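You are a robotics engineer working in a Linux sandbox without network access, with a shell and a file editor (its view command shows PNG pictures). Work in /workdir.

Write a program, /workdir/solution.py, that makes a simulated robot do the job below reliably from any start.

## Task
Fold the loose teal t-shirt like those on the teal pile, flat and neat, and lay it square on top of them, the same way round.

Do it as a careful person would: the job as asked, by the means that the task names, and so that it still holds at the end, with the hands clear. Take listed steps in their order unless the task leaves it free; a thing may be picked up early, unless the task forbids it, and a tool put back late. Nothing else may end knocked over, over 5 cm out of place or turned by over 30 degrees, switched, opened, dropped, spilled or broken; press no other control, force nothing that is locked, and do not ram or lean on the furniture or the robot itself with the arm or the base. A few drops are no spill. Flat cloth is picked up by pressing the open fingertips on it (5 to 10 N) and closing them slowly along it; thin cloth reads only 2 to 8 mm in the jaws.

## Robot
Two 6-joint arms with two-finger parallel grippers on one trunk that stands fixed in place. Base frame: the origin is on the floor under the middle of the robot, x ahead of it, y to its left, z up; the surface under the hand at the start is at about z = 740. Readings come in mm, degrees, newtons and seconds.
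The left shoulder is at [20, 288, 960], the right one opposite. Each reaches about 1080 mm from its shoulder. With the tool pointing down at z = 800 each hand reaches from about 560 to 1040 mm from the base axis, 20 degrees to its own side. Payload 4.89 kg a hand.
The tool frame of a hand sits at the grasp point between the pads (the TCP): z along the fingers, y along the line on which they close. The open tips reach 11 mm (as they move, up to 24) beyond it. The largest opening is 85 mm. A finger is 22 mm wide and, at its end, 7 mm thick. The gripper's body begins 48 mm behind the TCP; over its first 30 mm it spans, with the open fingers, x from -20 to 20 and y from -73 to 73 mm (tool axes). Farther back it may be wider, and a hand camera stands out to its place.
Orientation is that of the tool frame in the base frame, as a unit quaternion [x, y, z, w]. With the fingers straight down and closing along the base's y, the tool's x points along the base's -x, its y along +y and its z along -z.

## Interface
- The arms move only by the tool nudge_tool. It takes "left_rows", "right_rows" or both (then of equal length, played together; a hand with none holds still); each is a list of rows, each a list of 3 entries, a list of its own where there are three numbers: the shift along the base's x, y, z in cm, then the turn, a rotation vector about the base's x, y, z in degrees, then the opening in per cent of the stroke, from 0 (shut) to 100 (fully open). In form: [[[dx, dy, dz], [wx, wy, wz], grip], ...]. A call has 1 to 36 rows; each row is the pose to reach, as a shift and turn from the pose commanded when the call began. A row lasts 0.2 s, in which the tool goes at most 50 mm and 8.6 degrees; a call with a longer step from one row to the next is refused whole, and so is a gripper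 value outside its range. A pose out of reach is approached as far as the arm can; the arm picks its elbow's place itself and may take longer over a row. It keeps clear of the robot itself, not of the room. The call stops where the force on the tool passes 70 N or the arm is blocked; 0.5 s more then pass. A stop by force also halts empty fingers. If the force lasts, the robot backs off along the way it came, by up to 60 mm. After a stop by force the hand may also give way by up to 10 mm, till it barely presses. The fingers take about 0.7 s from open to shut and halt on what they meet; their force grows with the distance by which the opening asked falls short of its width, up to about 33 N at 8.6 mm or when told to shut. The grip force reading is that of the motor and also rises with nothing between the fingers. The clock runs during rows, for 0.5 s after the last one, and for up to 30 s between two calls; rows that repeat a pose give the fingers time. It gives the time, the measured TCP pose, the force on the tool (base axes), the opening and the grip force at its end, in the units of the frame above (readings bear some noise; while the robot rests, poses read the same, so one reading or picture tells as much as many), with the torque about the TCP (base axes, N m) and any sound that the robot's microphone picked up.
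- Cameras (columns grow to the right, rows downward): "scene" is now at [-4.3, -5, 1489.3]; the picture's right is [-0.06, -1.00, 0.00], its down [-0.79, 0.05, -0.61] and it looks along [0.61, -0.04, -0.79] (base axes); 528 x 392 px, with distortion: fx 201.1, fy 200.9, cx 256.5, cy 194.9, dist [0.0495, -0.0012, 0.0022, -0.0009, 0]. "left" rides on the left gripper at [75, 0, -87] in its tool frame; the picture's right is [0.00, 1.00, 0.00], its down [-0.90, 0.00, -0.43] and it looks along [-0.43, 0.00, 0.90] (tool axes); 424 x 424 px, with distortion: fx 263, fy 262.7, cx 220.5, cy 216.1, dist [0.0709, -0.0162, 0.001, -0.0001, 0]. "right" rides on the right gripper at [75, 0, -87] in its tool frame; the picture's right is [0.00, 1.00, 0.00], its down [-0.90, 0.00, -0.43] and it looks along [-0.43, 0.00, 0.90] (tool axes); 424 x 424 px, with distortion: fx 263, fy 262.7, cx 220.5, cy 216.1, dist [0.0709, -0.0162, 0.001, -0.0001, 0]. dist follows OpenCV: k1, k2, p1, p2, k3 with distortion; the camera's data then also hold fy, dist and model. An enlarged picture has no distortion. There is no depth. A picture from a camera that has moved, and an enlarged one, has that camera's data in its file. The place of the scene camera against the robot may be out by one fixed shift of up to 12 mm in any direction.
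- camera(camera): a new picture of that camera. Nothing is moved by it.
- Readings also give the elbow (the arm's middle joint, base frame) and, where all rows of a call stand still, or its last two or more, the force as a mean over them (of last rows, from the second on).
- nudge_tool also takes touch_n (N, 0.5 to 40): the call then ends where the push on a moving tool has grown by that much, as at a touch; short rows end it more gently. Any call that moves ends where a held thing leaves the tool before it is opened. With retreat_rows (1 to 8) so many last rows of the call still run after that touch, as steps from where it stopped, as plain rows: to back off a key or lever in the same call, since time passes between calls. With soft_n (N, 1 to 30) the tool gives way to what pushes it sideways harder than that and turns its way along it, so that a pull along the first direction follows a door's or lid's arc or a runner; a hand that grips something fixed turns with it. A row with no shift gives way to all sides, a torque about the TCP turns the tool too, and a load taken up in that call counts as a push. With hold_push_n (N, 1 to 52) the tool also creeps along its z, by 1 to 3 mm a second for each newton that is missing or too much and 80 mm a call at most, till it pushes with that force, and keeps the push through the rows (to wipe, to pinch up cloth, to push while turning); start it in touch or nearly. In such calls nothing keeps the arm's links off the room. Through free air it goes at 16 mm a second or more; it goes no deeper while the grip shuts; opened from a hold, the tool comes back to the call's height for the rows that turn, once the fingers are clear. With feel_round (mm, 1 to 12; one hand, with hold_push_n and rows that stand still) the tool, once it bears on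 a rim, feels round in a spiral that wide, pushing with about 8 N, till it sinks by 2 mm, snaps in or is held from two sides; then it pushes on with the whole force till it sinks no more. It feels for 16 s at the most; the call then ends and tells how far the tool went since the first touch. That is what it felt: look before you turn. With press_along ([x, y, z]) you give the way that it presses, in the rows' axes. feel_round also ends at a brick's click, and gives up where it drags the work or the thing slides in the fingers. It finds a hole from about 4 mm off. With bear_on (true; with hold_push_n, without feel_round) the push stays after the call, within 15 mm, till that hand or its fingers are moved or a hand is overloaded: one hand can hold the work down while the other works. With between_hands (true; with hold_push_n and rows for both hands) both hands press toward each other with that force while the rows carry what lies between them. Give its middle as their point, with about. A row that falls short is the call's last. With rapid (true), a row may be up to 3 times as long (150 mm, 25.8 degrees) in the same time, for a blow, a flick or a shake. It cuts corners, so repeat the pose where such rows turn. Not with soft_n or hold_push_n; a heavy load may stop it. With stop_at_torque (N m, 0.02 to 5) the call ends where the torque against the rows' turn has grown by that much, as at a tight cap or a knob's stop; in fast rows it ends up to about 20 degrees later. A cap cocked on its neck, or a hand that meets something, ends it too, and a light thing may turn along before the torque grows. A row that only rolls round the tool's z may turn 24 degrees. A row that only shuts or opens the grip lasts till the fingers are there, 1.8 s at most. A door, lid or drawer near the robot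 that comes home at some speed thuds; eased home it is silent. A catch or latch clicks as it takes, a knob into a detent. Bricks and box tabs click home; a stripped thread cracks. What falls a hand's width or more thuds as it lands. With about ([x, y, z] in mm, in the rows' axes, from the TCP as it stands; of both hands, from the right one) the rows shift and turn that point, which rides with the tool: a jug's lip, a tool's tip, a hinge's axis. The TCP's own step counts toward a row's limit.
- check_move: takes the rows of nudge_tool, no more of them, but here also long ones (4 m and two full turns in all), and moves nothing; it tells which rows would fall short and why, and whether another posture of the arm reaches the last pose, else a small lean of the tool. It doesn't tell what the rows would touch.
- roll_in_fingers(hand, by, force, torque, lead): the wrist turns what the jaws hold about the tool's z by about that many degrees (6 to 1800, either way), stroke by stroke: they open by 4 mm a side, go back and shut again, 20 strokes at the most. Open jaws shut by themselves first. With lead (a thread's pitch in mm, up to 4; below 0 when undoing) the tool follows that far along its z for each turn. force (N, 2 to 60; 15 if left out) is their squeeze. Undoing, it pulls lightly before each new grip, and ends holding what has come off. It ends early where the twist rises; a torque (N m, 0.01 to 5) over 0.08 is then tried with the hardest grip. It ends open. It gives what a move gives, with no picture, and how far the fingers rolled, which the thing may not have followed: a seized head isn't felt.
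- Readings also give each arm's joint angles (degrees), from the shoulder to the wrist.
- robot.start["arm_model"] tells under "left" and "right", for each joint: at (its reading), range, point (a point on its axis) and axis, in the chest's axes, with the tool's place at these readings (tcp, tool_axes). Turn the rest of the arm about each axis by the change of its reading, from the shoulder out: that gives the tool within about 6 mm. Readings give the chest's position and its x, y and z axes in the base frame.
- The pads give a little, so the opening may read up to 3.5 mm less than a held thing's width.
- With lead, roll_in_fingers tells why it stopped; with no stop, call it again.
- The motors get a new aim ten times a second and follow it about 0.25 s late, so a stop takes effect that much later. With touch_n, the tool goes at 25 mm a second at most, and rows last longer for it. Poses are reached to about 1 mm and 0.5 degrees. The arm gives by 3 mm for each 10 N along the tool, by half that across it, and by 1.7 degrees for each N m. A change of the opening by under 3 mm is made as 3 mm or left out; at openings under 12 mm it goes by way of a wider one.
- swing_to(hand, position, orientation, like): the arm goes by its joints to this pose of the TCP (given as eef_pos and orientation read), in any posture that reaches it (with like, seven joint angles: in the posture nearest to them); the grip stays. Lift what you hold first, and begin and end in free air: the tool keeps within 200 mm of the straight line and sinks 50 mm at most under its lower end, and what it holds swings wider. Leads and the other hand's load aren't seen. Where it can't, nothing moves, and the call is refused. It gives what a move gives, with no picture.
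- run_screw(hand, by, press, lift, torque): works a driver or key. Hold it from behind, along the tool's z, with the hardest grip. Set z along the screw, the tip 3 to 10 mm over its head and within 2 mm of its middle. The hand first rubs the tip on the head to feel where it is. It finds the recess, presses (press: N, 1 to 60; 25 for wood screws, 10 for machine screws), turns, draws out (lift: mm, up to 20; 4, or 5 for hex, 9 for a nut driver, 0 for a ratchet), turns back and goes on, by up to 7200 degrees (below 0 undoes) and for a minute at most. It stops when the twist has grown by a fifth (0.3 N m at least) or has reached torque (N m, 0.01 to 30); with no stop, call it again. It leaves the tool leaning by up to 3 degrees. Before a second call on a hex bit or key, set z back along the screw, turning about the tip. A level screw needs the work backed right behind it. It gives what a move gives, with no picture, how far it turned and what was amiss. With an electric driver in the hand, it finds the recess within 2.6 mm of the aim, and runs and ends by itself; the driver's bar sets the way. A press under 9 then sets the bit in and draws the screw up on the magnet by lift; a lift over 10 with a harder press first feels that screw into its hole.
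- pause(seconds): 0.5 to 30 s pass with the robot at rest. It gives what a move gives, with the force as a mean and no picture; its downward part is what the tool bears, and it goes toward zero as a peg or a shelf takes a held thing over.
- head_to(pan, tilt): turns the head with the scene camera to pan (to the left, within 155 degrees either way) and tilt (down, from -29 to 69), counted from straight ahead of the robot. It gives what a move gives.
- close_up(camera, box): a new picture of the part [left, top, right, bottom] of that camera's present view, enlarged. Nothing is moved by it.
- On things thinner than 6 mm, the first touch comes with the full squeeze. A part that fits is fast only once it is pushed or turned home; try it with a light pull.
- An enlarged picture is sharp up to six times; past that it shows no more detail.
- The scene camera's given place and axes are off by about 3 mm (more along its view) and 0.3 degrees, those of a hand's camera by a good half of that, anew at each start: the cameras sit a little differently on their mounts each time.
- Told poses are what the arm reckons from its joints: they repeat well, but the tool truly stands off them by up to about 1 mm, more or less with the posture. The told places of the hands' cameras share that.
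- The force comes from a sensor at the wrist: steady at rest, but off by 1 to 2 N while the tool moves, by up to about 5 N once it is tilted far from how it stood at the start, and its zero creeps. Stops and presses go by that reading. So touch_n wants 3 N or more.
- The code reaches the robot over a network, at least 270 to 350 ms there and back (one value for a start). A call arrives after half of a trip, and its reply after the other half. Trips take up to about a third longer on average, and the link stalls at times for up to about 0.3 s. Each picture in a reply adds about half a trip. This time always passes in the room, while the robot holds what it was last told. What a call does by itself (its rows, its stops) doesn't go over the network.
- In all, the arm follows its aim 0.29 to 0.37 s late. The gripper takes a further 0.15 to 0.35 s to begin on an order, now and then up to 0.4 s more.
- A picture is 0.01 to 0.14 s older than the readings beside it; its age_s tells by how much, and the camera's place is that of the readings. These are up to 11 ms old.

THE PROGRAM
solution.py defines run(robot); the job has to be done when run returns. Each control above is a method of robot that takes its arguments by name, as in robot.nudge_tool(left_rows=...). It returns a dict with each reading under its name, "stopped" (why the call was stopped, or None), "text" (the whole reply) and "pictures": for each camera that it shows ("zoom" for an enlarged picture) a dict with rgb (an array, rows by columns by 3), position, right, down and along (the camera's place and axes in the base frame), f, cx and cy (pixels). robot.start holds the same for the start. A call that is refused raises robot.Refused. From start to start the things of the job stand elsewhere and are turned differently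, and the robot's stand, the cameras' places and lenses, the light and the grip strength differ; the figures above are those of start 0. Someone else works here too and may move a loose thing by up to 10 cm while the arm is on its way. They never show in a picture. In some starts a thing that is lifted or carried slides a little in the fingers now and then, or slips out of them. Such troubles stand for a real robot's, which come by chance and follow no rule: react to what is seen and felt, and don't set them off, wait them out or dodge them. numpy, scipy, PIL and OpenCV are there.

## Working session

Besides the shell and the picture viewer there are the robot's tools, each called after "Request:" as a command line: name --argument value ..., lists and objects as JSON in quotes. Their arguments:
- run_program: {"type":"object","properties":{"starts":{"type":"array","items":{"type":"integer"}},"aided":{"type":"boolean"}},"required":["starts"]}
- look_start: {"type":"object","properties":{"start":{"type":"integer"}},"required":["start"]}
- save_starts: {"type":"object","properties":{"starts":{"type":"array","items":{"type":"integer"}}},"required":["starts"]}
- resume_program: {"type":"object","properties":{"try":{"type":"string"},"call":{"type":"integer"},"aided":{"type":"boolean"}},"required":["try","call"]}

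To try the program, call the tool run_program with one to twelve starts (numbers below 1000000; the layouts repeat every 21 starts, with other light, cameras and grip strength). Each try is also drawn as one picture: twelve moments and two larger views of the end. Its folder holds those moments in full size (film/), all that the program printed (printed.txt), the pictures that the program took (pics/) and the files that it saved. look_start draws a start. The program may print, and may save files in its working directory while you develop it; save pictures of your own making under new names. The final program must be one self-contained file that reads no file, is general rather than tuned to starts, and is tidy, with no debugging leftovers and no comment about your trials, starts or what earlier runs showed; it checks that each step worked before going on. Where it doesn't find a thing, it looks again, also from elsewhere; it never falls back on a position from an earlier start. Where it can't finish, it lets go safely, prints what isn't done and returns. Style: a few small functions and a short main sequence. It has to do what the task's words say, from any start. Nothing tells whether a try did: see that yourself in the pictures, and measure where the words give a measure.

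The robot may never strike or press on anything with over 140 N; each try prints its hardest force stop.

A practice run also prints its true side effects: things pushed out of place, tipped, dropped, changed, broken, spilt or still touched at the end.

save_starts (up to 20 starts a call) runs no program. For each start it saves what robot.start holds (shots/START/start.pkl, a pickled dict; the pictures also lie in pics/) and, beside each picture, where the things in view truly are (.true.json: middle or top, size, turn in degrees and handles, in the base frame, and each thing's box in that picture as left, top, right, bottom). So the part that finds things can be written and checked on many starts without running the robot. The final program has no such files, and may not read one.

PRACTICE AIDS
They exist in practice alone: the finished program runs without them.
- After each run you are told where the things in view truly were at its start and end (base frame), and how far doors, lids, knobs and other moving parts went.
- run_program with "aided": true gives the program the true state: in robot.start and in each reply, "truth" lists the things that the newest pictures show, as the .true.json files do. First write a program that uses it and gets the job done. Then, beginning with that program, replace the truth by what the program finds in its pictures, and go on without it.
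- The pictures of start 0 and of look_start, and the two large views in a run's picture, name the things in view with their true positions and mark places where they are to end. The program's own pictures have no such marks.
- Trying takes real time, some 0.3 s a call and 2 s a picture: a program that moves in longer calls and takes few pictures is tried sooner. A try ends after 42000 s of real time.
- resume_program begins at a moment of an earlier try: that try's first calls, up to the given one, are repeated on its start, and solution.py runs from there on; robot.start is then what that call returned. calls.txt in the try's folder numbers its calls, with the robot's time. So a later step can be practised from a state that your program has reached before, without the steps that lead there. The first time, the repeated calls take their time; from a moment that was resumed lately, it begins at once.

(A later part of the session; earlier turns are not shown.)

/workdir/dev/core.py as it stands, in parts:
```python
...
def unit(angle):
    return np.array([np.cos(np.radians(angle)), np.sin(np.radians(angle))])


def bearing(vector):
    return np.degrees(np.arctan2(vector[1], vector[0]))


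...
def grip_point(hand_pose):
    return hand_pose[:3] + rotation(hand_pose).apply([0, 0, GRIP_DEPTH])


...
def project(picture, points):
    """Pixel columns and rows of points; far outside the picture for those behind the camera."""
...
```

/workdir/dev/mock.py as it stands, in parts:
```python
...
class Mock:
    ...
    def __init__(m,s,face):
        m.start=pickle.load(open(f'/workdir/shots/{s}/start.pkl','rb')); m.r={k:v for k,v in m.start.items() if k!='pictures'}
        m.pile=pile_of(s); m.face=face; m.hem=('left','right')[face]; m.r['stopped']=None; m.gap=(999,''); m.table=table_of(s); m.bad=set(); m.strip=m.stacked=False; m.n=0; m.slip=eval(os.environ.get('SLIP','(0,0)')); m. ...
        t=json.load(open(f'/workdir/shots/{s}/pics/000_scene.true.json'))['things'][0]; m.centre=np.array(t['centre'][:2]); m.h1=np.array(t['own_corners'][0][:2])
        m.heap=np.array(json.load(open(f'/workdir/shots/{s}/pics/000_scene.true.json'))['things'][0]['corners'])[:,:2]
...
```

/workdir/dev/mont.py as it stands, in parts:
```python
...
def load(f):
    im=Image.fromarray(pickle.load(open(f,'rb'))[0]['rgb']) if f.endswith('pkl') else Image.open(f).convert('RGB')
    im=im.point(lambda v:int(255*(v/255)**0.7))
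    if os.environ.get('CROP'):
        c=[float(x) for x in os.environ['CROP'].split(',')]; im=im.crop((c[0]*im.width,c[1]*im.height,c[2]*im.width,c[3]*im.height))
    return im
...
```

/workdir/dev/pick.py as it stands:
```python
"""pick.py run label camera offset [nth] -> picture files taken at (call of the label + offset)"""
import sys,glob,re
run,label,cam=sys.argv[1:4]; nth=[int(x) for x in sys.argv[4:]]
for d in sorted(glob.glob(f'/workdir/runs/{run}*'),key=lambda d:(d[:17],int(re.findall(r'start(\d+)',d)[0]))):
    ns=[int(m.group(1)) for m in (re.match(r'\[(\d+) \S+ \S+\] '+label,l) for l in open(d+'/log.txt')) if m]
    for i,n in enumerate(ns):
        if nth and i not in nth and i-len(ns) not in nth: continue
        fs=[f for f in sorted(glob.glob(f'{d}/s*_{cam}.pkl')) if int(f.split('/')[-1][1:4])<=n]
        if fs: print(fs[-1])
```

```bash
cd /workdir/dev; python meas.py 012; for d in ../runs/012_*; do echo == $d; grep -E "\] (spread|hem |one side|near edge|print|stacked|CHECK|TROUBLE|packet)" $d/log.txt | sed 's/array//g; s/Frame//' | cut -c1-150; done
```

```text
start231 along -200.0 170.0 across -137.0 156.0 size [370. 294.] [(-132, 142), (-132, 140), (-136, 151), (-135, 156)] [([-1.0, 12.0], 1.9)]
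    corners [[-190, 127, 798], [-188, -124, 797], [150, -123, 794], [139, 152, 774]] own [[99, 16, 791], [81, -39, 794], [54, -28, 793], [37, 23, 788], [153, 15, 781]] top 817.0
start233 along -183.0 181.0 across -139.0 144.0 size [364. 284.] [(-135, 134), (-136, 128), (-138, 138), (-139, 144)] [([3.0, 8.0], 6.8)]
    corners [[-178, 110, 797], [-171, -121, 789], [161, -120, 794], [144, 143, 782]] own [[116, 27, 802], [114, -58, 791], [58, -94, 788], [74, -62, 804], [161, 11, 781]] top 821.0
start234 along -192.0 174.0 across -141.0 156.0 size [366. 297.] [(-137, 140), (-141, 139), (-136, 148), (-135, 156)] []
    corners [[-188, 129, 797], [-183, -130, 797], [147, -115, 796], [133, 157, 765]] own [[84, -51, 799], [112, 33, 781], [81, 0, 784], [41, -91, 791], [156, -9, 781]] top 827.0
start235 along -190.0 176.0 across -138.0 154.0 size [366. 292.] [(-134, 137), (-134, 134), (-136, 147), (-137, 150)] [([4.0, 10.0], 3.4)]
    corners [[-178, 119, 796], [-183, -116, 795], [153, -126, 793], [137, 152, 766]] own [[116, 10, 796], [98, -49, 797], [73, -62, 790], [94, -26, 803], [161, 14, 781]] top 817.0
start237 along -198.0 166.0 across -141.0 152.0 size [365. 293.] [(-137, 132), (-135, 133), (-140, 148), (-137, 149)] [([-11.0, 14.0], 3.6)]
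    corners [[-185, 123, 808], [-191, -109, 808], [142, -121, 806], [125, 156, 773]] own [[104, 30, 790], [86, -54, 796], [48, -84, 789], [74, -44, 803], [148, 14, 781]] top 819.0
start238 along -195.0 167.0 across -141.0 149.0 size [363. 290.] [(-135, 137), (-136, 134), (-136, 144), (-138, 149)] [([-3.0, 21.0], 4.2)]
    corners [[-181, -118, 804], [136, -132, 781], [137, 144, 777], [-178, 121, 794]] own [[123, 7, 789], [98, -36, 794], [27, -73, 792], [88, -36, 805], [156, 2, 781]] top 819.0
start240 along -185.0 170.0 across -154.0 131.0 size [355. 285.] [(-135, 129), (-138, 126), (-149, 130), (-154, 129)] [([-3.0, -3.0], 1.0)]
    corners [[-175, -118, 804], [140, -145, 789], [146, 136, 780], [-170, 110, 794]] own [[113, -13, 804], [116, -62, 799], [58, -108, 789], [75, -65, 804], [153, -4, 781]] top 818.0
start241 along -188.0 170.0 across -159.0 143.0 size [358. 302.] [(-132, 130), (-139, 138), (-147, 143), (-157, 141)] [([1.0, 0.0], -2.2)]
    corners [[-180, 121, 798], [-183, -121, 795], [138, -163, 787], [158, 120, 797]] own [[109, 23, 788], [91, -52, 799], [47, -55, 791], [53, 30, 789], [158, -14, 781]] top 814.0
start244 along -184.0 180.0 across -145.0 138.0 size [363. 284.] [(-133, 131), (-135, 129), (-143, 135), (-144, 137)] [([11.0, 6.0], 2.1)]
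    corners [[-174, 115, 798], [-174, -127, 798], [158, -125, 795], [154, 138, 784]] own [[96, 29, 805], [101, -39, 790], [45, -85, 792], [81, -46, 802], [164, 4, 781]] top 819.0
start248 along -200.0 186.0 across -136.0 151.0 size [385. 287.] [(-131, 132), (-131, 139), (-135, 148), (-135, 149)] [([9.0, 27.0], 3.4)]
    corners [[-197, 131, 791], [-194, -114, 790], [151, -124, 784], [147, 152, 776]] own [[78, 3, 782], [67, -29, 784], [63, -55, 791], [88, -27, 798], [160, 37, 783]] top 823.0
start249 along -190.0 166.0 across -138.0 155.0 size [355. 293.] [(-135, 136), (-133, 135), (-136, 151), (-137, 155)] [([-4.0, 8.0], 4.1)]
    corners [[-177, 123, 799], [-176, -130, 797], [147, -126, 795], [128, 163, 768]] own [[113, 10, 800], [99, -49, 794], [49, -101, 793], [83, -14, 790], [153, 12, 781]] top 818.0
== ../runs/012_start231
[31 74s 3260] spread ([ 739. -345.],96.3) 0.12
[31 74s 3260] hem [ 691.2 -125. ] [([-174.,  232.]), ([-185.,  234.]), ([-203.,  233.]), ([-212.,  233.])]
[40 97s 4202] one side ([ 439. -314.],89.4) 0.00
[40 97s 4202] near edge -111.48 -0.65
[57 146s 5857] packet ([455.  95.],447.9) 1.00
[59 157s 6161] print (([11. ,  8.1]), -4.429876508155644)
[68 183s 7398] stacked [(([2.6, 9.9]), 2.7765772392868087)] [-197.6 -135.3] [168.3 155.4]
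[68 183s 7398] TROUBLE drill
== ../runs/012_start233
[31 80s 3587] spread ([ 721. -132.],95.6) 1.94
[31 80s 3588] hem [ 691.7 -125. ] [([-164.,  231.]), ([-179.,  234.]), ([-199.,  232.]), ([-212.,  231.])]
[40 107s 4653] one side ([446. -99.],90.5) 30.44
[40 107s 4653] near edge -100.58 0.10
[57 162s 6707] packet ([471. 173.],447.8) 0.00
[59 174s 7096] print (([ 2.7, 17.1]), 1.7566132228154174)
[67 196s 8065] stacked [(([ 4.2, 10.6]), 6.873435379109139)] [-182.9 -135.1] [178.3 144.3]
[67 196s 8065] TROUBLE drill
== ../runs/012_start234
[18 37s 1557] TROUBLE drill
[67 159s 6688] spread ([ 732. -198.],95.8) 1.62
[67 159s 6688] hem [ 704.7 -125. ] [([-177.,  235.]), ([-189.,  238.]), ([-205.,  239.]), ([-218.,  240.])]
[76 186s 7629] one side ([ 457. -176.],90.1) 0.00
[76 186s 7629] near edge -111.00 -0.48
[93 239s 9217] packet ([462. 181.],448.7) 0.88
[95 251s 9603] print None
[103 274s 10576] stacked [] [-190.3 -140.9] [171.2 154.8]
[103 274s 10576] CHECK the shirt does not lie square on the pile
== ../runs/012_start235
[31 76s 3377] spread ([ 728. -268.],96.0) 0.00
[31 76s 3377] hem [ 689.5 -125. ] [([-170.,  236.]), ([-186.,  237.]), ([-204.,  235.]), ([-213.,  233.])]
[40 102s 4395] one side ([ 459. -240.],91.5) 0.62
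[40 102s 4395] near edge -107.91 0.30
[57 153s 6183] packet ([458. 138.],448.8) 0.19
[59 163s 6427] print (([ 7.5, 12.3]), -2.7553274839936535)
[68 189s 7566] stacked [(([ 4.1, 10.3]), 3.7706528284320484)] [-191.6 -134.5] [171.6 154.7]
[68 189s 7566] TROUBLE drill
== ../runs/012_start237
[31 76s 3422] spread ([ 736. -316.],96.7) 0.00
[31 76s 3422] hem [ 689.4 -125. ] [([-167.,  229.]), ([-181.,  232.]), ([-198.,  230.]), ([-218.,  229.])]
[40 102s 4448] one side ([ 434. -287.],90.1) 6.62
[40 102s 4448] near edge -104.18 -0.69
[57 155s 6302] packet ([448. 118.],448.7) 0.00
[59 166s 6679] print (([ 4.7, 11.3]), 0.812064334064587)
[68 191s 7872] stacked [(([-12. ,  16.2]), 3.7207843783581893)] [-198.7 -136.7] [162.2 153.2]
[68 191s 7872] TROUBLE drill
== ../runs/012_start238
[31 74s 3154] spread ([ 738. -282.],96.7) 3.12
[31 74s 3154] hem [ 692.3 -125. ] [([-171.,  225.]), ([-183.,  228.]), ([-202.,  228.]), ([-209.,  230.])]
[40 97s 4036] one side ([ 423. -246.],89.5) 42.69
[40 97s 4036] near edge -97.52 -0.87
[57 150s 5981] packet ([445.  91.],446.1) 0.00
[59 160s 6247] print (([ 3.7, 24.4]), -2.289860441481494)
[68 184s 7465] stacked [(([ 3. , 23.3]), 4.494729881431908)] [-191.2 -138.5] [168.9 149.5]
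[68 184s 7465] TROUBLE drill
== ../runs/012_start240
[31 75s 3175] spread ([ 821. -351.],96.3) 1.69
[31 75s 3176] hem [ 693. -125.] [([-166.,  231.]), ([-180.,  235.]), ([-199.,  232.]), ([-218.,  230.])]
[40 101s 4186] one side ([ 607. -319.],90.3) 40.31
[40 101s 4186] near edge -99.28 0.37
[67 183s 6014] packet ([603.  37.],446.9) 0.00
[69 195s 6330] print (([ 0.8, -0.9]), -0.55331722098515)
[77 218s 7429] stacked [(([-2.1, -0.5]), 1.7109018102988784)] [-184.  -148.1] [163.9 133. ]
== ../runs/012_start241
[31 82s 3449] spread ([ 732. -424.],96.3) 0.06
[31 82s 3449] hem [ 692.1 -125. ] [([-171.,  230.]), ([-182.,  234.]), ([-201.,  233.]), ([-210.,  229.])]
[40 110s 4455] one side ([ 441. -387.],89.4) 10.94
[40 110s 4455] near edge -103.34 0.02
[62 180s 6233] packet ([478. -11.],450.4) 0.00
[64 191s 6581] print (([4.5, 0.4]), -6.487184118325274)
[73 217s 7739] stacked [(([4.9, 0.5]), -2.7324488672828124)] [-186.2 -156.8] [169.4 141.4]
== ../runs/012_start244
[31 80s 3519] spread ([ 782. -242.],95.8) 0.00
[31 80s 3519] hem [ 689.4 -125. ] [([-167.,  231.]), ([-183.,  233.]), ([-200.,  230.]), ([-209.,  232.])]
[40 107s 4521] one side ([ 571. -213.],89.7) 5.94
[40 107s 4521] near edge -105.88 -0.12
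[62 171s 6191] packet ([586. 170.],446.4) 0.50
[64 181s 6484] print (([10.9,  5. ]), 0.41672564786267685)
[73 207s 7674] stacked [(([10.7,  7.6]), 2.2322650071934333)] [-185.6 -140.7] [173.6 140.1]
== ../runs/012_start248
[32 80s 3587] spread ([ 725. -566.],95.5) 0.94
[32 80s 3587] hem [ 693.6 -125. ] [([-170.,  232.]), ([-182.,  236.]), ([-204.,  234.]), ([-212.,  233.])]
[41 103s 4456] one side ([ 437. -534.],87.9) 0.31
[41 103s 4456] near edge -110.61 -1.24
[63 172s 6290] packet ([ 464. -142.],444.1) 7.31
[65 183s 6636] print (([20.9, 18.9]), -6.210679924775377)
[74 208s 7706] stacked [(([ 9.7, 25.3]), 4.0825563668074665)] [-201.1 -133.8] [180.  149.3]
== ../runs/012_start249
[39 85s 3673] spread ([ 724. -233.],96.0) 0.00
[39 85s 3673] hem [ 690. -125.] [([-171.,  234.]), ([-185.,  236.]), ([-198.,  233.]), ([-212.,  229.])]
[48 108s 4572] one side ([ 461. -204.],92.6) 6.56
[48 108s 4572] near edge -106.74 0.82
[65 161s 6300] packet ([459. 180.],449.9) 0.00
[67 174s 6675] print (([-1.5, 10.3]), -2.887430394030332)
[75 197s 7764] stacked [(([-1.3,  9. ]), 3.7145586963697212)] [-188.4 -134.2] [164.  154.1]
[75 197s 7764] TROUBLE drill
== ../runs/012_start250
[19 38s 1586] TROUBLE drill
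[62 121s 4602] TROUBLE the lowest corner of the shirt could not be taken
[117 263s 9433] spread ([730. 523.],-97.6) 196.38
[117 263s 9434] hem [689.1 125. ] [([-231.,  175.]), ([-229.,  186.]), ([-225.,  198.]), ([-223.,  207.])]
```

View /tmp/a.png

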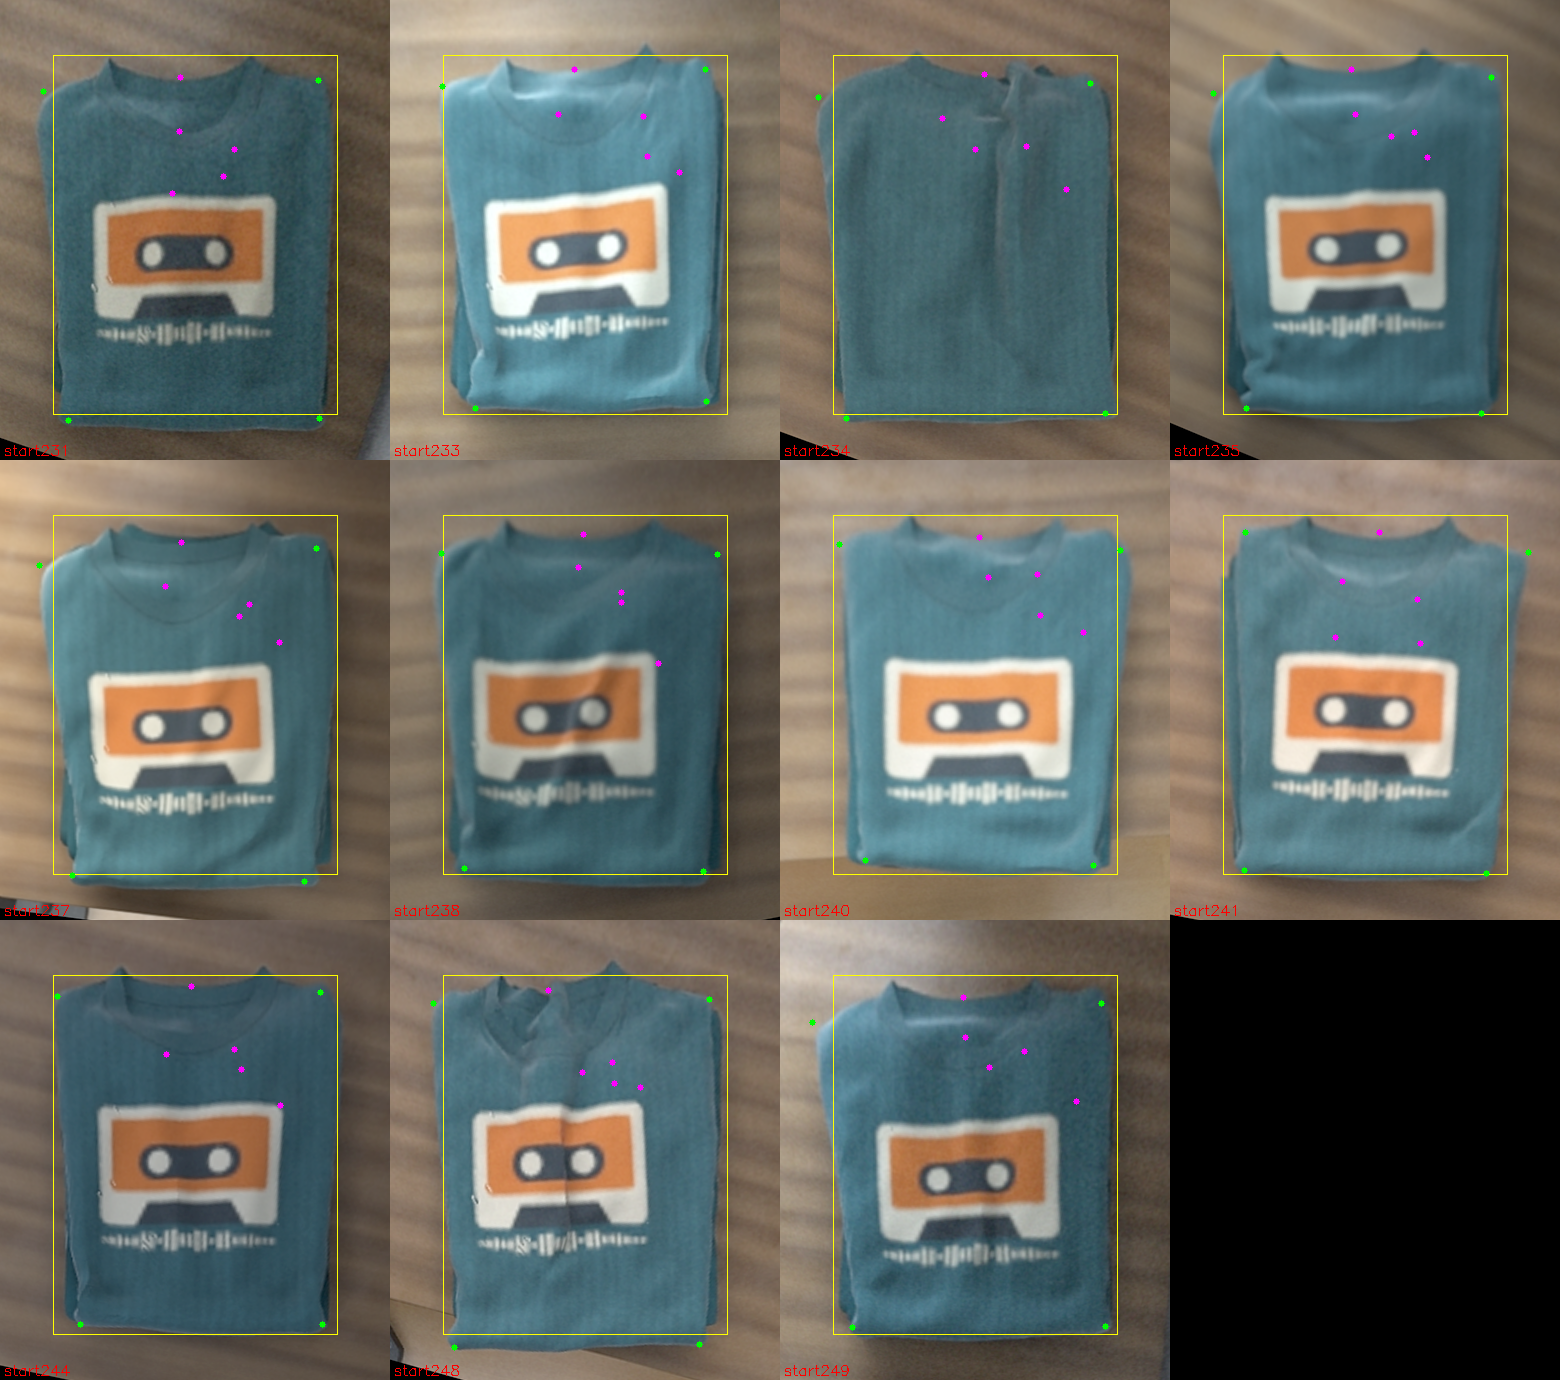

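```bash
cd /workdir/dev; cat stages.py; python stages.py 012 231 234 238 240 248 233
```

```text
"""stages.py run starts...: one side / strip / packet views, cropped round the shirt (last attempt that made a packet)"""
import sys,glob,re,numpy as np,cv2
rows=[]
for n in sys.argv[2:]:
    d=f'/workdir/runs/{sys.argv[1]}_start{n}'; T=open(d+'/log.txt').read()
    near,far,right,left=map(int,re.search(r'near=(\d+), far=(\d+), right=(-?\d+), left=(\d+)',T).groups())
    pk=sorted(glob.glob(d+'/v*_packet.png'))[0]; k=pk.split('/')[-1][:4]
    last=lambda w:[f for f in sorted(glob.glob(d+f'/v*_{w}.png')) if f.split('/')[-1][:4]<=k][-1]
    m=re.findall(r'laid Frame\(\[\s*(\S+)\s+(\S+?)\s*\],(\S+)\)',T[:T.index('] packet')])[-1]; x=float(m[0]); y=float(m[1])+350*np.sign(float(m[2]))
    ims=[]
    for f,(y0,y1) in ((last('one_side'),(400,-400)),(last('both_sides'),(400,-400)),(pk,(440,-60))):
        im=cv2.imread(f); im=cv2.copyMakeBorder(im,200,200,200,200,0); r=lambda X:int((far+60-X)*.8)+200; c=lambda Y:int((left+130-Y)*.8)+200
        im=im[r(x+270):r(x-170),c(y+y0):c(y+y1)]; g=np.float32(im); ims.append(np.uint8(np.clip((g/np.median(g[...,1]))**1.3*125,0,255)))
    row=np.hstack(ims); cv2.putText(row,n,(3,15),0,.5,(0,0,255)); rows.append(row)
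w=min(r.shape[1] for r in rows); cv2.imwrite('/tmp/a.png',np.vstack([r[:,:w] for r in rows]))
```

View /tmp/a.png

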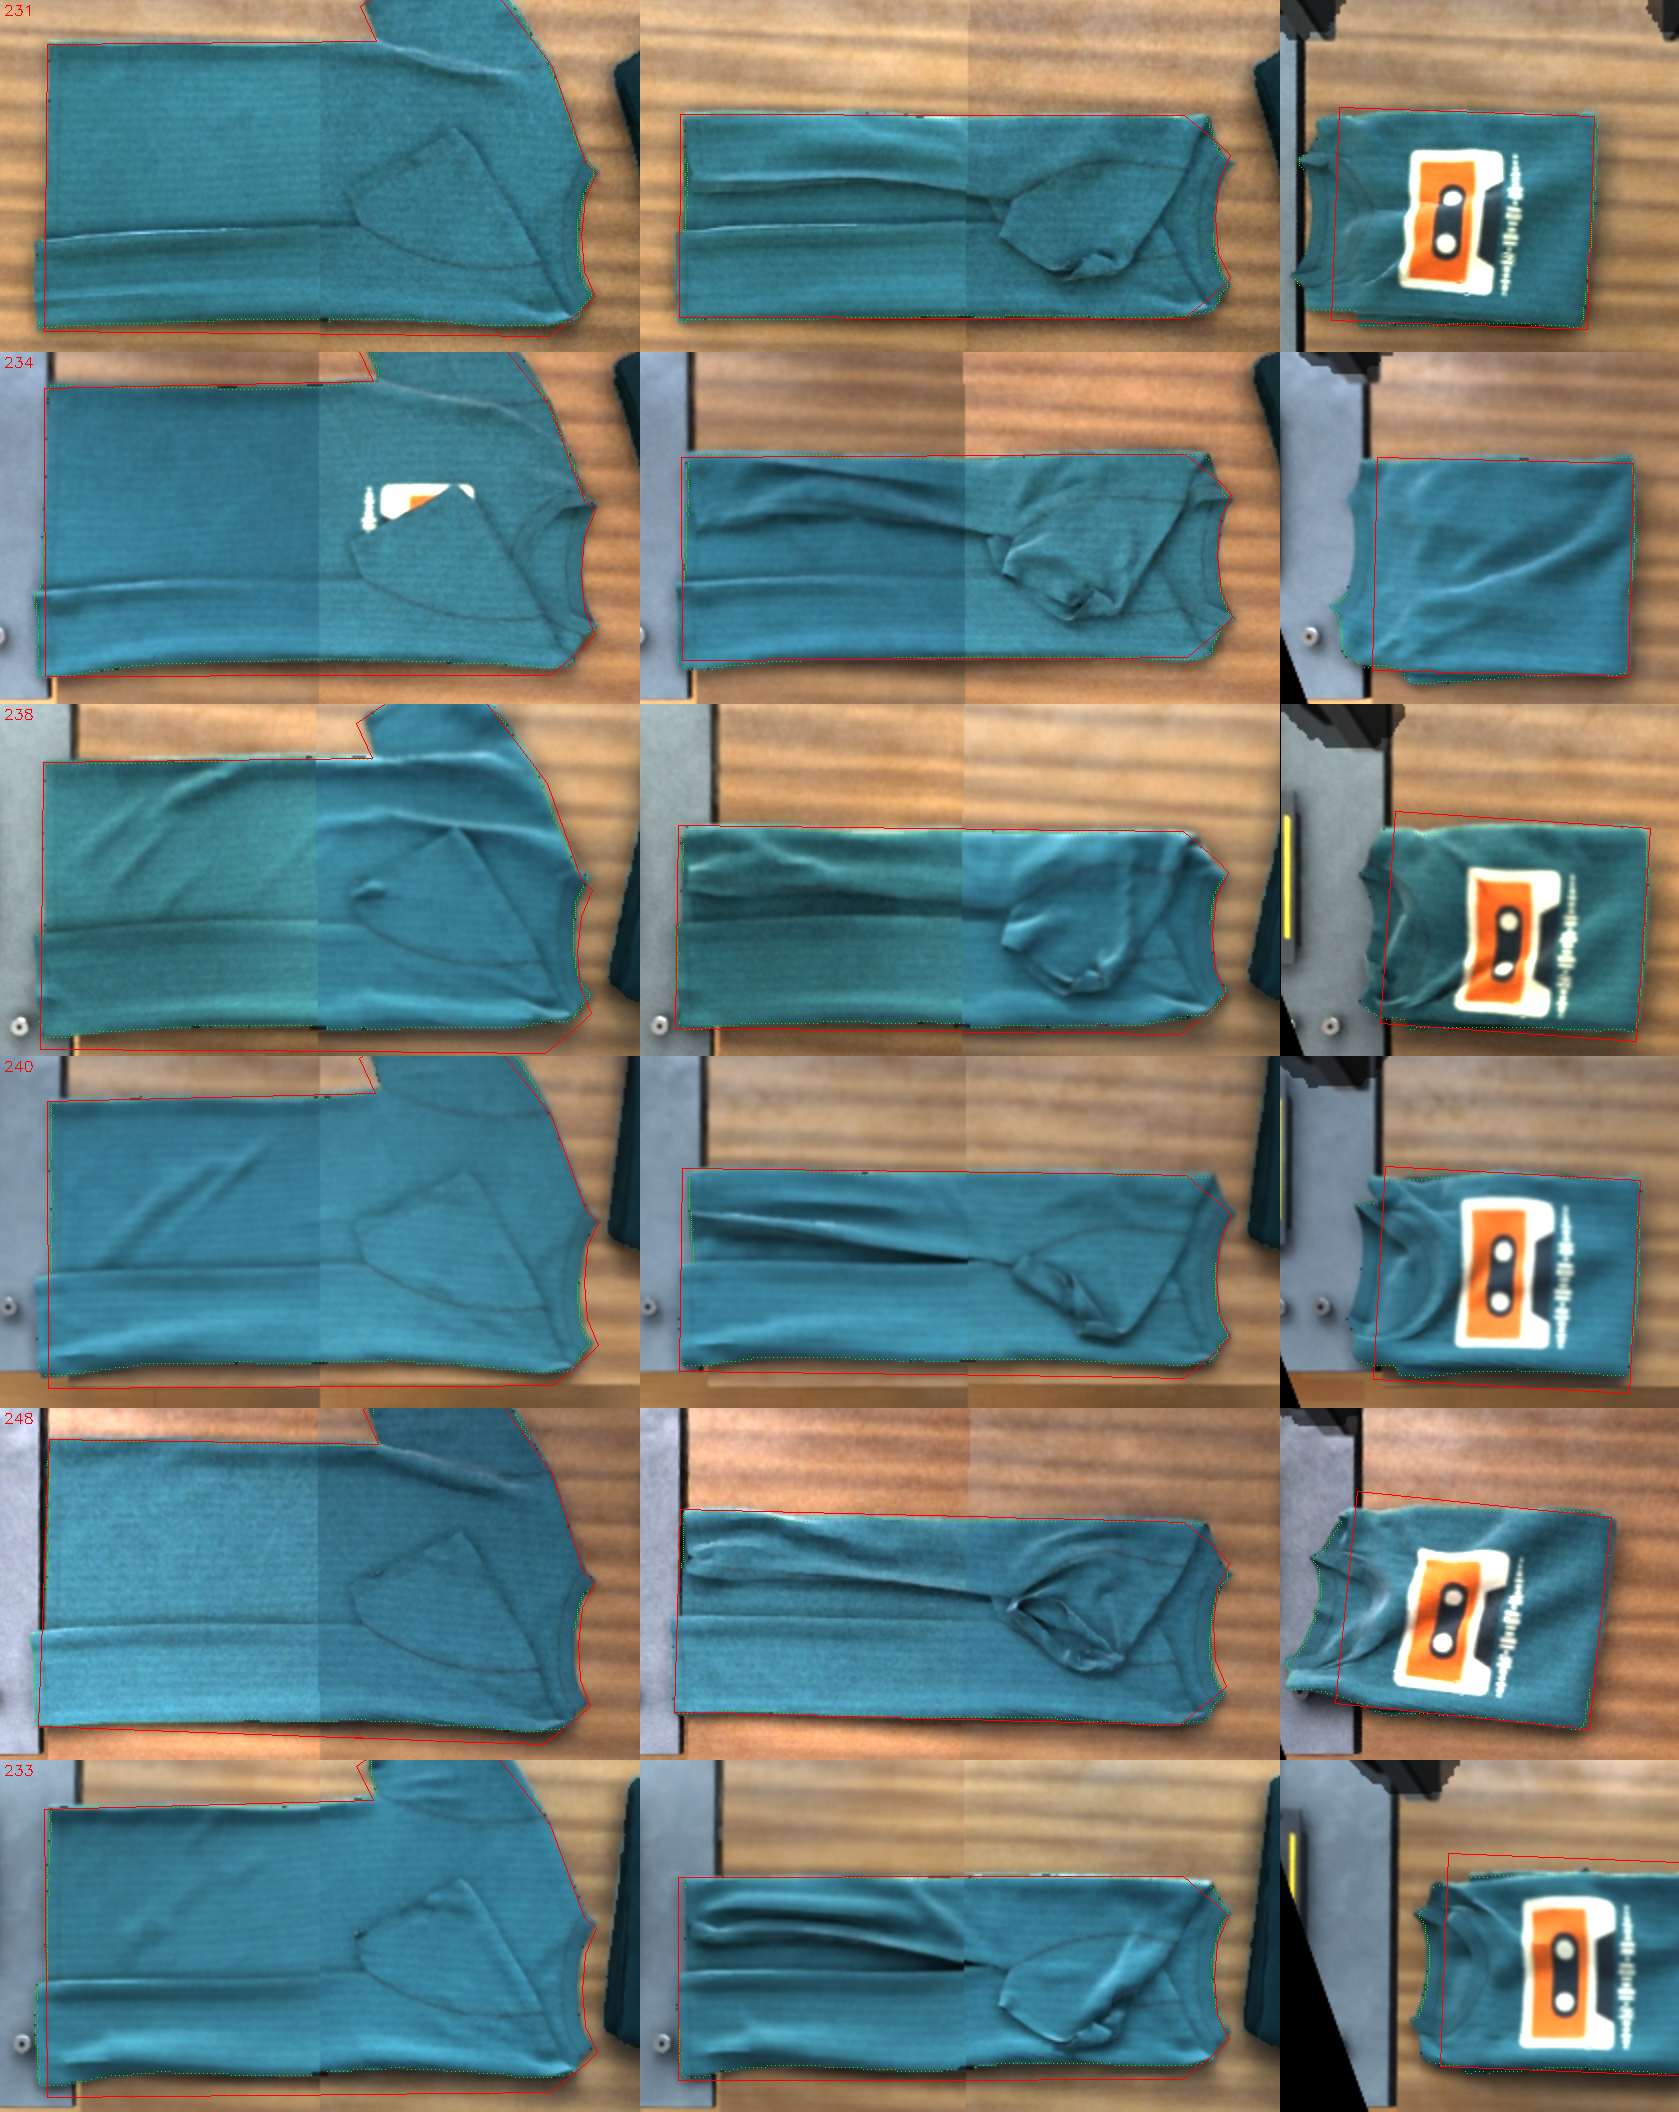

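```bash
cd /workdir/dev
for d in ../runs/012_*; do echo == ${d: -3} $(grep -E "\] (strip)" $d/log.txt | sed 's/\.0//g' | cut -d' ' -f4-) $(grep -E "\] (half)" $d/log.txt | cut -d' ' -f4-); grep -E "\] (extent)" $d/log.txt | sed 's/\.0//g'| cut -d' ' -f4-;  grep -B1 -E "\] (over|down|print)" $d/log.txt | grep -v -e "^--" -e "\] down" -e "\] print" | sed 's/F\[[^]]*\]//g' | cut -d' ' -f4- | cut -c1-120; done; cat pick.py
```

```text
== 231 strip [[-125, -127, -125, -122, -127, -129, -126], [125, 125, 123, 123, 126, 129, 129]] half Frame([463. 112.],269.9) 366.23 0
extent [[-2, -2, 2], [368, 348, 370]] [[-132, -131, -130], [129, 130, 136]]
  . l[377, 118, 771, 36, 6, 0] w7.1  r[527, 109, 771, 0, 7, 180] w6.8 
  . l[691, -362, 1153, 14, -52, -73] w6.8  r[737, -512, 1160, -1, 0, 107] w6.8 
over (array([ 3.7, -1.1]), 0.4539602274529102)
  . l[377, -464, 819, -19, -35, -73] w6.8  r[412, -610, 821, 0, 0, 107] w6.8 
== 233 strip [[-122, -127, -127, -124, -127, -125, -127], [108, 106, 106, 116, 110, 108, 123]] half Frame([461. 329.],270.1) 365.31 143.86
extent [[-0, -3, -1], [342, 340, 357]] [[-120, -114, -110], [133, 129, 135]]
  . l[388, 193, 773, 24, 6, 0] w7.9  r[535, 189, 772, 0, 7, 180] w7.2 
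  . l[730, -188, 1158, 0, -36, -94] w7.2  r[720, -341, 1160, -1, 0, 86] w6.8 
over (array([4.4, 0.6]), -0.482268029896602)
  . l[397, -162, 820, -2, -24, -94] w7.2  r[386, -313, 822, 0, 0, 86] w6.8 
== 234 strip [[-129, -127, -122, -123, -123, -129, -132], [129, 126, 125, 125, 127, 129, 135]] half Frame([477. 246.],270.3) 362.71 58.64
extent [[-2, -2, 2], [353, 346, 365]] [[-138, -135, -133], [133, 137, 145]]
  . l[383, 203, 773, 36, 6, 0] w7.6  r[534, 196, 771, 0, 6, 180] w7.6 
  . l[756, -226, 1157, 18, -34, -72] w6.8  r[806, -372, 1160, 0, 0, 108] w7.2 
over (array([1. , 0.9]), 0.6357236107151607)
  . l[443, -330, 820, 6, -32, -71] w7.2  r[490, -476, 822, 0, 0, 109] w7.2 
== 235 strip [[-120, -127, -125, -122, -123, -122, -123], [122, 121, 120, 123, 122, 123, 127]] half Frame([470. 187.],270.7) 367.05 38.58
extent [[-2, -4, -0], [361, 349, 368]] [[-129, -127, -123], [126, 123, 130]]
  . l[378, 158, 772, 36, 6, 0] w6.6  r[529, 154, 772, 0, 6, 180] w8.4 
  . l[660, -291, 1158, 13, -34, -69] w6.3  r[715, -436, 1159, 0, 0, 111] w7.7 
over (array([3.5, 2.8]), 0.36121171976751043)
  . l[350, -410, 815, -10, -53, -69] w6.3  r[401, -557, 821, 0, 0, 111] w7.7 
== 237 strip [[-123, -126, -124, -122, -122, -123, -126], [120, 119, 119, 121, 120, 125, 127]] half Frame([456. 137.],270.3) 365.24 0
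extent [[1, -3, 0], [351, 347, 366]] [[-132, -127, -125], [124, 126, 130]]
  . l[372, 139, 771, 36, 6, 0] w8.0  r[522, 137, 774, 0, 7, 180] w10.0 
  . l[599, -350, 1156, 4, -36, -84] w6.8  r[617, -503, 1159, -1, 0, 97] w8.8 
over (array([4. , 2.1]), 0.012120281575533909)
  . l[276, -385, 813, -35, -50, -84] w6.8  r[285, -540, 822, -4, 4, 97] w8.8 
== 238 strip [[-125, -124, -123, -124, -120, -126, -125], [110, 116, 118, 114, 115, 119, 128]] half Frame([452. 178.],269.2) 358.58 71.63
extent [[-1, -3, -1], [349, 338, 338]] [[-133, -127, -118], [120, 124, 131]]
  . l[370, 113, 773, 37, 5, -1] w7.2  r[519, 104, 774, 0, 7, 179] w8.5 
  . l[706, -373, 1153, 11, -67, -101] w6.8  r[684, -528, 1164, 0, 0, 79] w7.2 
over (array([ 6.5, -2.1]), 0.05873416560518763)
  . l[381, -316, 818, -6, -36, -100] w6.8  r[354, -466, 822, 0, 0, 79] w7.6 
== 240 strip [[-124, -128, -127, -126, -122, -128, -127], [111, 107, 106, 110, 108, 107, 119]] half Frame([620. 108.],269.3) 366.46 54.87
extent [[-1, -3, 1], [350, 343, 352]] [[-134, -133, -125], [112, 113, 123]]
  . l[535, 59, 772, 36, 6, -1] w6.7  r[685, 51, 774, 0, 7, 179] w7.7 
  . l[821, -270, 1149, 29, -63, -95] w6.4  r[815, -427, 1159, 0, 0, 85] w6.7 
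over (array([3.5, 3.4]), 0.1312873770648082)
  . l[495, -244, 819, -3, -36, -95] w6.4  r[482, -397, 822, 0, 0, 85] w6.7 
== 241 strip [[-126, -126, -124, -121, -126, -124, -119], [114, 114, 117, 119, 121, 124, 126]] half Frame([467. 36.],268.6) 361.88 33.14
extent [[-2, -2, 1], [345, 343, 354]] [[-132, -137, -133], [128, 135, 140]]
  . l[400, 8, 772, 31, 5, -2] w9.0  r[549, 6, 770, 0, 6, 179] w7.0 
  . l[780, -300, 1151, 20, -55, -80] w7.7  r[811, -456, 1161, 0, 0, 101] w7.0 
over (array([3.1, 0.5]), -0.41137875551532943)
  . l[453, -364, 820, 6, -30, -80] w8.0  r[481, -514, 821, 0, 0, 101] w7.0 
== 244 strip [[-127, -126, -123, -117, -124, -125, -122], [125, 121, 122, 126, 121, 122, 128]] half Frame([598. 214.],269.5) 366.60 30.18
extent [[-1, -2, 1], [363, 351, 366]] [[-133, -132, -126], [125, 127, 135]]
  . l[510, 192, 773, 37, 6, 0] w8.0  r[661, 182, 772, 0, 6, 180] w8.4 
  . l[859, -223, 1155, 30, -56, -79] w7.2  r[890, -378, 1164, 12, 0, 101] w7.6 
over None
  . l[531, -289, 818, 7, -36, -79] w7.2  r[560, -440, 821, 0, 0, 101] w7.6 
== 248 strip [[-126, -126, -123, -121, -121, -120, -123], [127, 124, 122, 125, 125, 125, 127]] half Frame([ 473. -110.],268.5) 365.76 35.85
extent [[-3, -3, 3], [349, 354, 374]] [[-136, -129, -121], [133, 133, 136]]
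  . l[399, -114, 772, 0, 6, -1] w7.2  r[544, -136, 772, -22, 11, 168] w8.4 
  . l[634, -414, 1152, 27, -46, -76] w6.8  r[678, -570, 1160, -6, 22, 95] w7.6 
over None
  . l[317, -498, 818, -36, -31, -76] w6.8  r[344, -652, 820, -5, 21, 94] w7.6 
== 249 strip [[-125, -125, -122, -117, -120, -115, -112], [125, 123, 123, 125, 123, 123, 130]] half Frame([467. 223.],271.4) 363.25 35.88
extent [[0, -2, 0], [333, 333, 355]] [[-131, -128, -123], [129, 129, 132]]
  . l[380, 198, 772, 30, 7, 1] w8.1  r[530, 198, 774, 0, 6, 181] w8.3 
  . l[661, -269, 1158, 9, -30, -84] w7.3  r[679, -418, 1160, -3, -5, 96] w8.1 
over (array([ 4.1, -1.8]), 0.3900101224643322)
  . l[336, -299, 818, -10, -42, -84] w7.5  r[348, -453, 821, 0, 0, 96] w8.1 
== 250
"""pick.py run label camera offset [nth] -> picture files taken at (call of the label + offset)"""
import sys,glob,re
run,label,cam=sys.argv[1:4]; nth=[int(x) for x in sys.argv[4:]]
for d in sorted(glob.glob(f'/workdir/runs/{run}*'),key=lambda d:(d[:17],int(re.findall(r'start(\d+)',d)[0]))):
    ns=[int(m.group(1)) for m in (re.match(r'\[(\d+) \S+ \S+\] '+label,l) for l in open(d+'/log.txt')) if m]
    for i,n in enumerate(ns):
        if nth and i not in nth and i-len(ns) not in nth: continue
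        fs=[f for f in sorted(glob.glob(f'{d}/s*_{cam}.pkl')) if int(f.split('/')[-1][1:4])<=n]
        if fs: print(fs[-1])
```

```bash
cd /workdir/dev; cat > hang.py <<'E'
"""hanging packet seen by the scene camera, rectified on the upright plane through the grips"""
import sys,pickle,subprocess,numpy as np,cv2
from core import *
ims=[]
for f in subprocess.check_output(['python','pick.py',sys.argv[1],'over','scene','0'],text=True).split():
    pic,poses,tab,truth=pickle.load(open(f,'rb'))
    l,r=grip_point(poses['left']),grip_point(poses['right']); m=(l+r)/2; u=np.r_[unit(bearing(r-l)),0]
    P=m+np.arange(-190,190)[None,:,None]*u-np.arange(-60,430)[:,None,None]*[0,0,1]
    im=cv2.remap(pic['rgb'],*project(pic,P),cv2.INTER_CUBIC); im=np.uint8(np.clip(im*1.5,0,255))[...,::-1].copy()
    for x in (-135,0,135): cv2.line(im,(190+x,0),(190+x,490),(0,255,255),1)
    t=[t for t in truth if 'loose' in t['name']]
    if t:
        n=np.cross(u,[0,0,1]); C=np.array(t[0]['corners'])-m; O=np.array(t[0]['own_corners']+[t[0]['neck']])-m
        print(f.split('/')[3][-3:],[np.array([-c@u,c[2],-c@n]).round().astype(int).tolist() for c in C],'own',[np.array([-c@u,c[2],-c@n]).round().astype(int).tolist() for c in O])
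    cv2.putText(im,f.split('/')[3][-3:],(3,15),0,.5,(0,0,255)); ims.append(im)
while len(ims)%4: ims.append(ims[0]*0)
cv2.imwrite('/tmp/a.png',np.vstack([np.hstack(ims[i:i+4]) for i in range(0,len(ims),4)]))
E
python hang.py 012; python - <<'E'
import subprocess,pickle,numpy as np,cv2
ims=[]
for f in subprocess.check_output(['python','pick.py','012','over','right','0'],text=True).split():
    im=np.uint8(np.clip(pickle.load(open(f,'rb'))[0]['rgb']*1.3,0,255))[...,::-1].copy(); cv2.putText(im,f.split('/')[3][-3:],(3,15),0,.5,(0,0,255)); ims.append(im)
while len(ims)%4: ims.append(ims[0]*0)
cv2.imwrite('/tmp/b.png',cv2.resize(np.vstack([np.hstack(ims[i:i+4]) for i in range(0,len(ims),4)]),None,fx=.8,fy=.8,interpolation=cv2.INTER_AREA))
E
```

```text
231 [[110, -45, -24], [-127, -42, -21], [-116, -290, 61], [122, -16, 14]] own [[-12, -274, -8], [-43, -268, -12], [-44, -237, -8], [-3, -188, -4], [9, -316, 59]]
233 [[-130, -234, -22], [-107, -293, 58], [86, -277, 50], [101, -65, -18]] own [[7, -296, -6], [-61, -289, -10], [-103, -213, 2], [-62, -226, 24], [5, -320, 19]]
234 [[122, -59, -23], [-127, -5, -23], [-93, -288, 69], [135, -269, 40]] own [[-46, -262, -22], [31, -282, -25], [5, -255, -11], [-96, -221, 6], [-5, -315, 1]]
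235 [[112, -43, -23], [-115, -32, -23], [-109, -292, 57], [135, -295, 55]] own [[8, -290, 2], [-52, -277, -7], [-61, -240, -6], [-34, -251, 18], [8, -326, 25]]
237 [[100, -54, -29], [-104, -48, -30], [-109, -283, 65], [126, -293, 47]] own [[35, -288, -12], [-55, -274, -8], [-89, -208, -10], [-49, -239, 11], [5, -319, 11]]
238 [[-103, -64, -27], [-106, -286, 81], [84, -172, 60], [116, -6, -15]] own [[-5, -289, -20], [-37, -276, -11], [-76, -188, -1], [-28, -241, 34], [-2, -315, 9]]
240 [[-119, -155, -18], [-116, -281, 62], [82, -127, 58], [109, 0, -11]] own [[-1, -293, 17], [-50, -294, -9], [-97, -222, 8], [-52, -228, 28], [13, -307, 24]]
241 [[101, -29, -29], [-124, -248, -6], [-120, -288, 74], [101, -57, 38]] own [[23, -280, -17], [-52, -277, -8], [-79, -217, 1], [15, -215, -25], [-17, -317, 9]]
244 [[97, -86, -26], [-108, -11, -23], [-84, -285, 89], [100, -72, 37]] own [[8, -272, -6], [-37, -277, -8], [-95, -201, 14], [-38, -231, 29], [13, -321, 46]]
248 [[109, -35, -19], [-106, -40, -33], [-100, -302, 48], [82, -70, 54]] own [[-6, -255, 13], [-29, -267, -16], [-83, -221, -11], [-16, -241, 42], [21, -321, 15]]
249 [[115, -47, -20], [-126, -181, -21], [-95, -275, 82], [126, -301, 51]] own [[20, -292, 6], [-49, -283, -16], [-113, -190, 0], [-17, -252, 20], [5, -317, 23]]
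```

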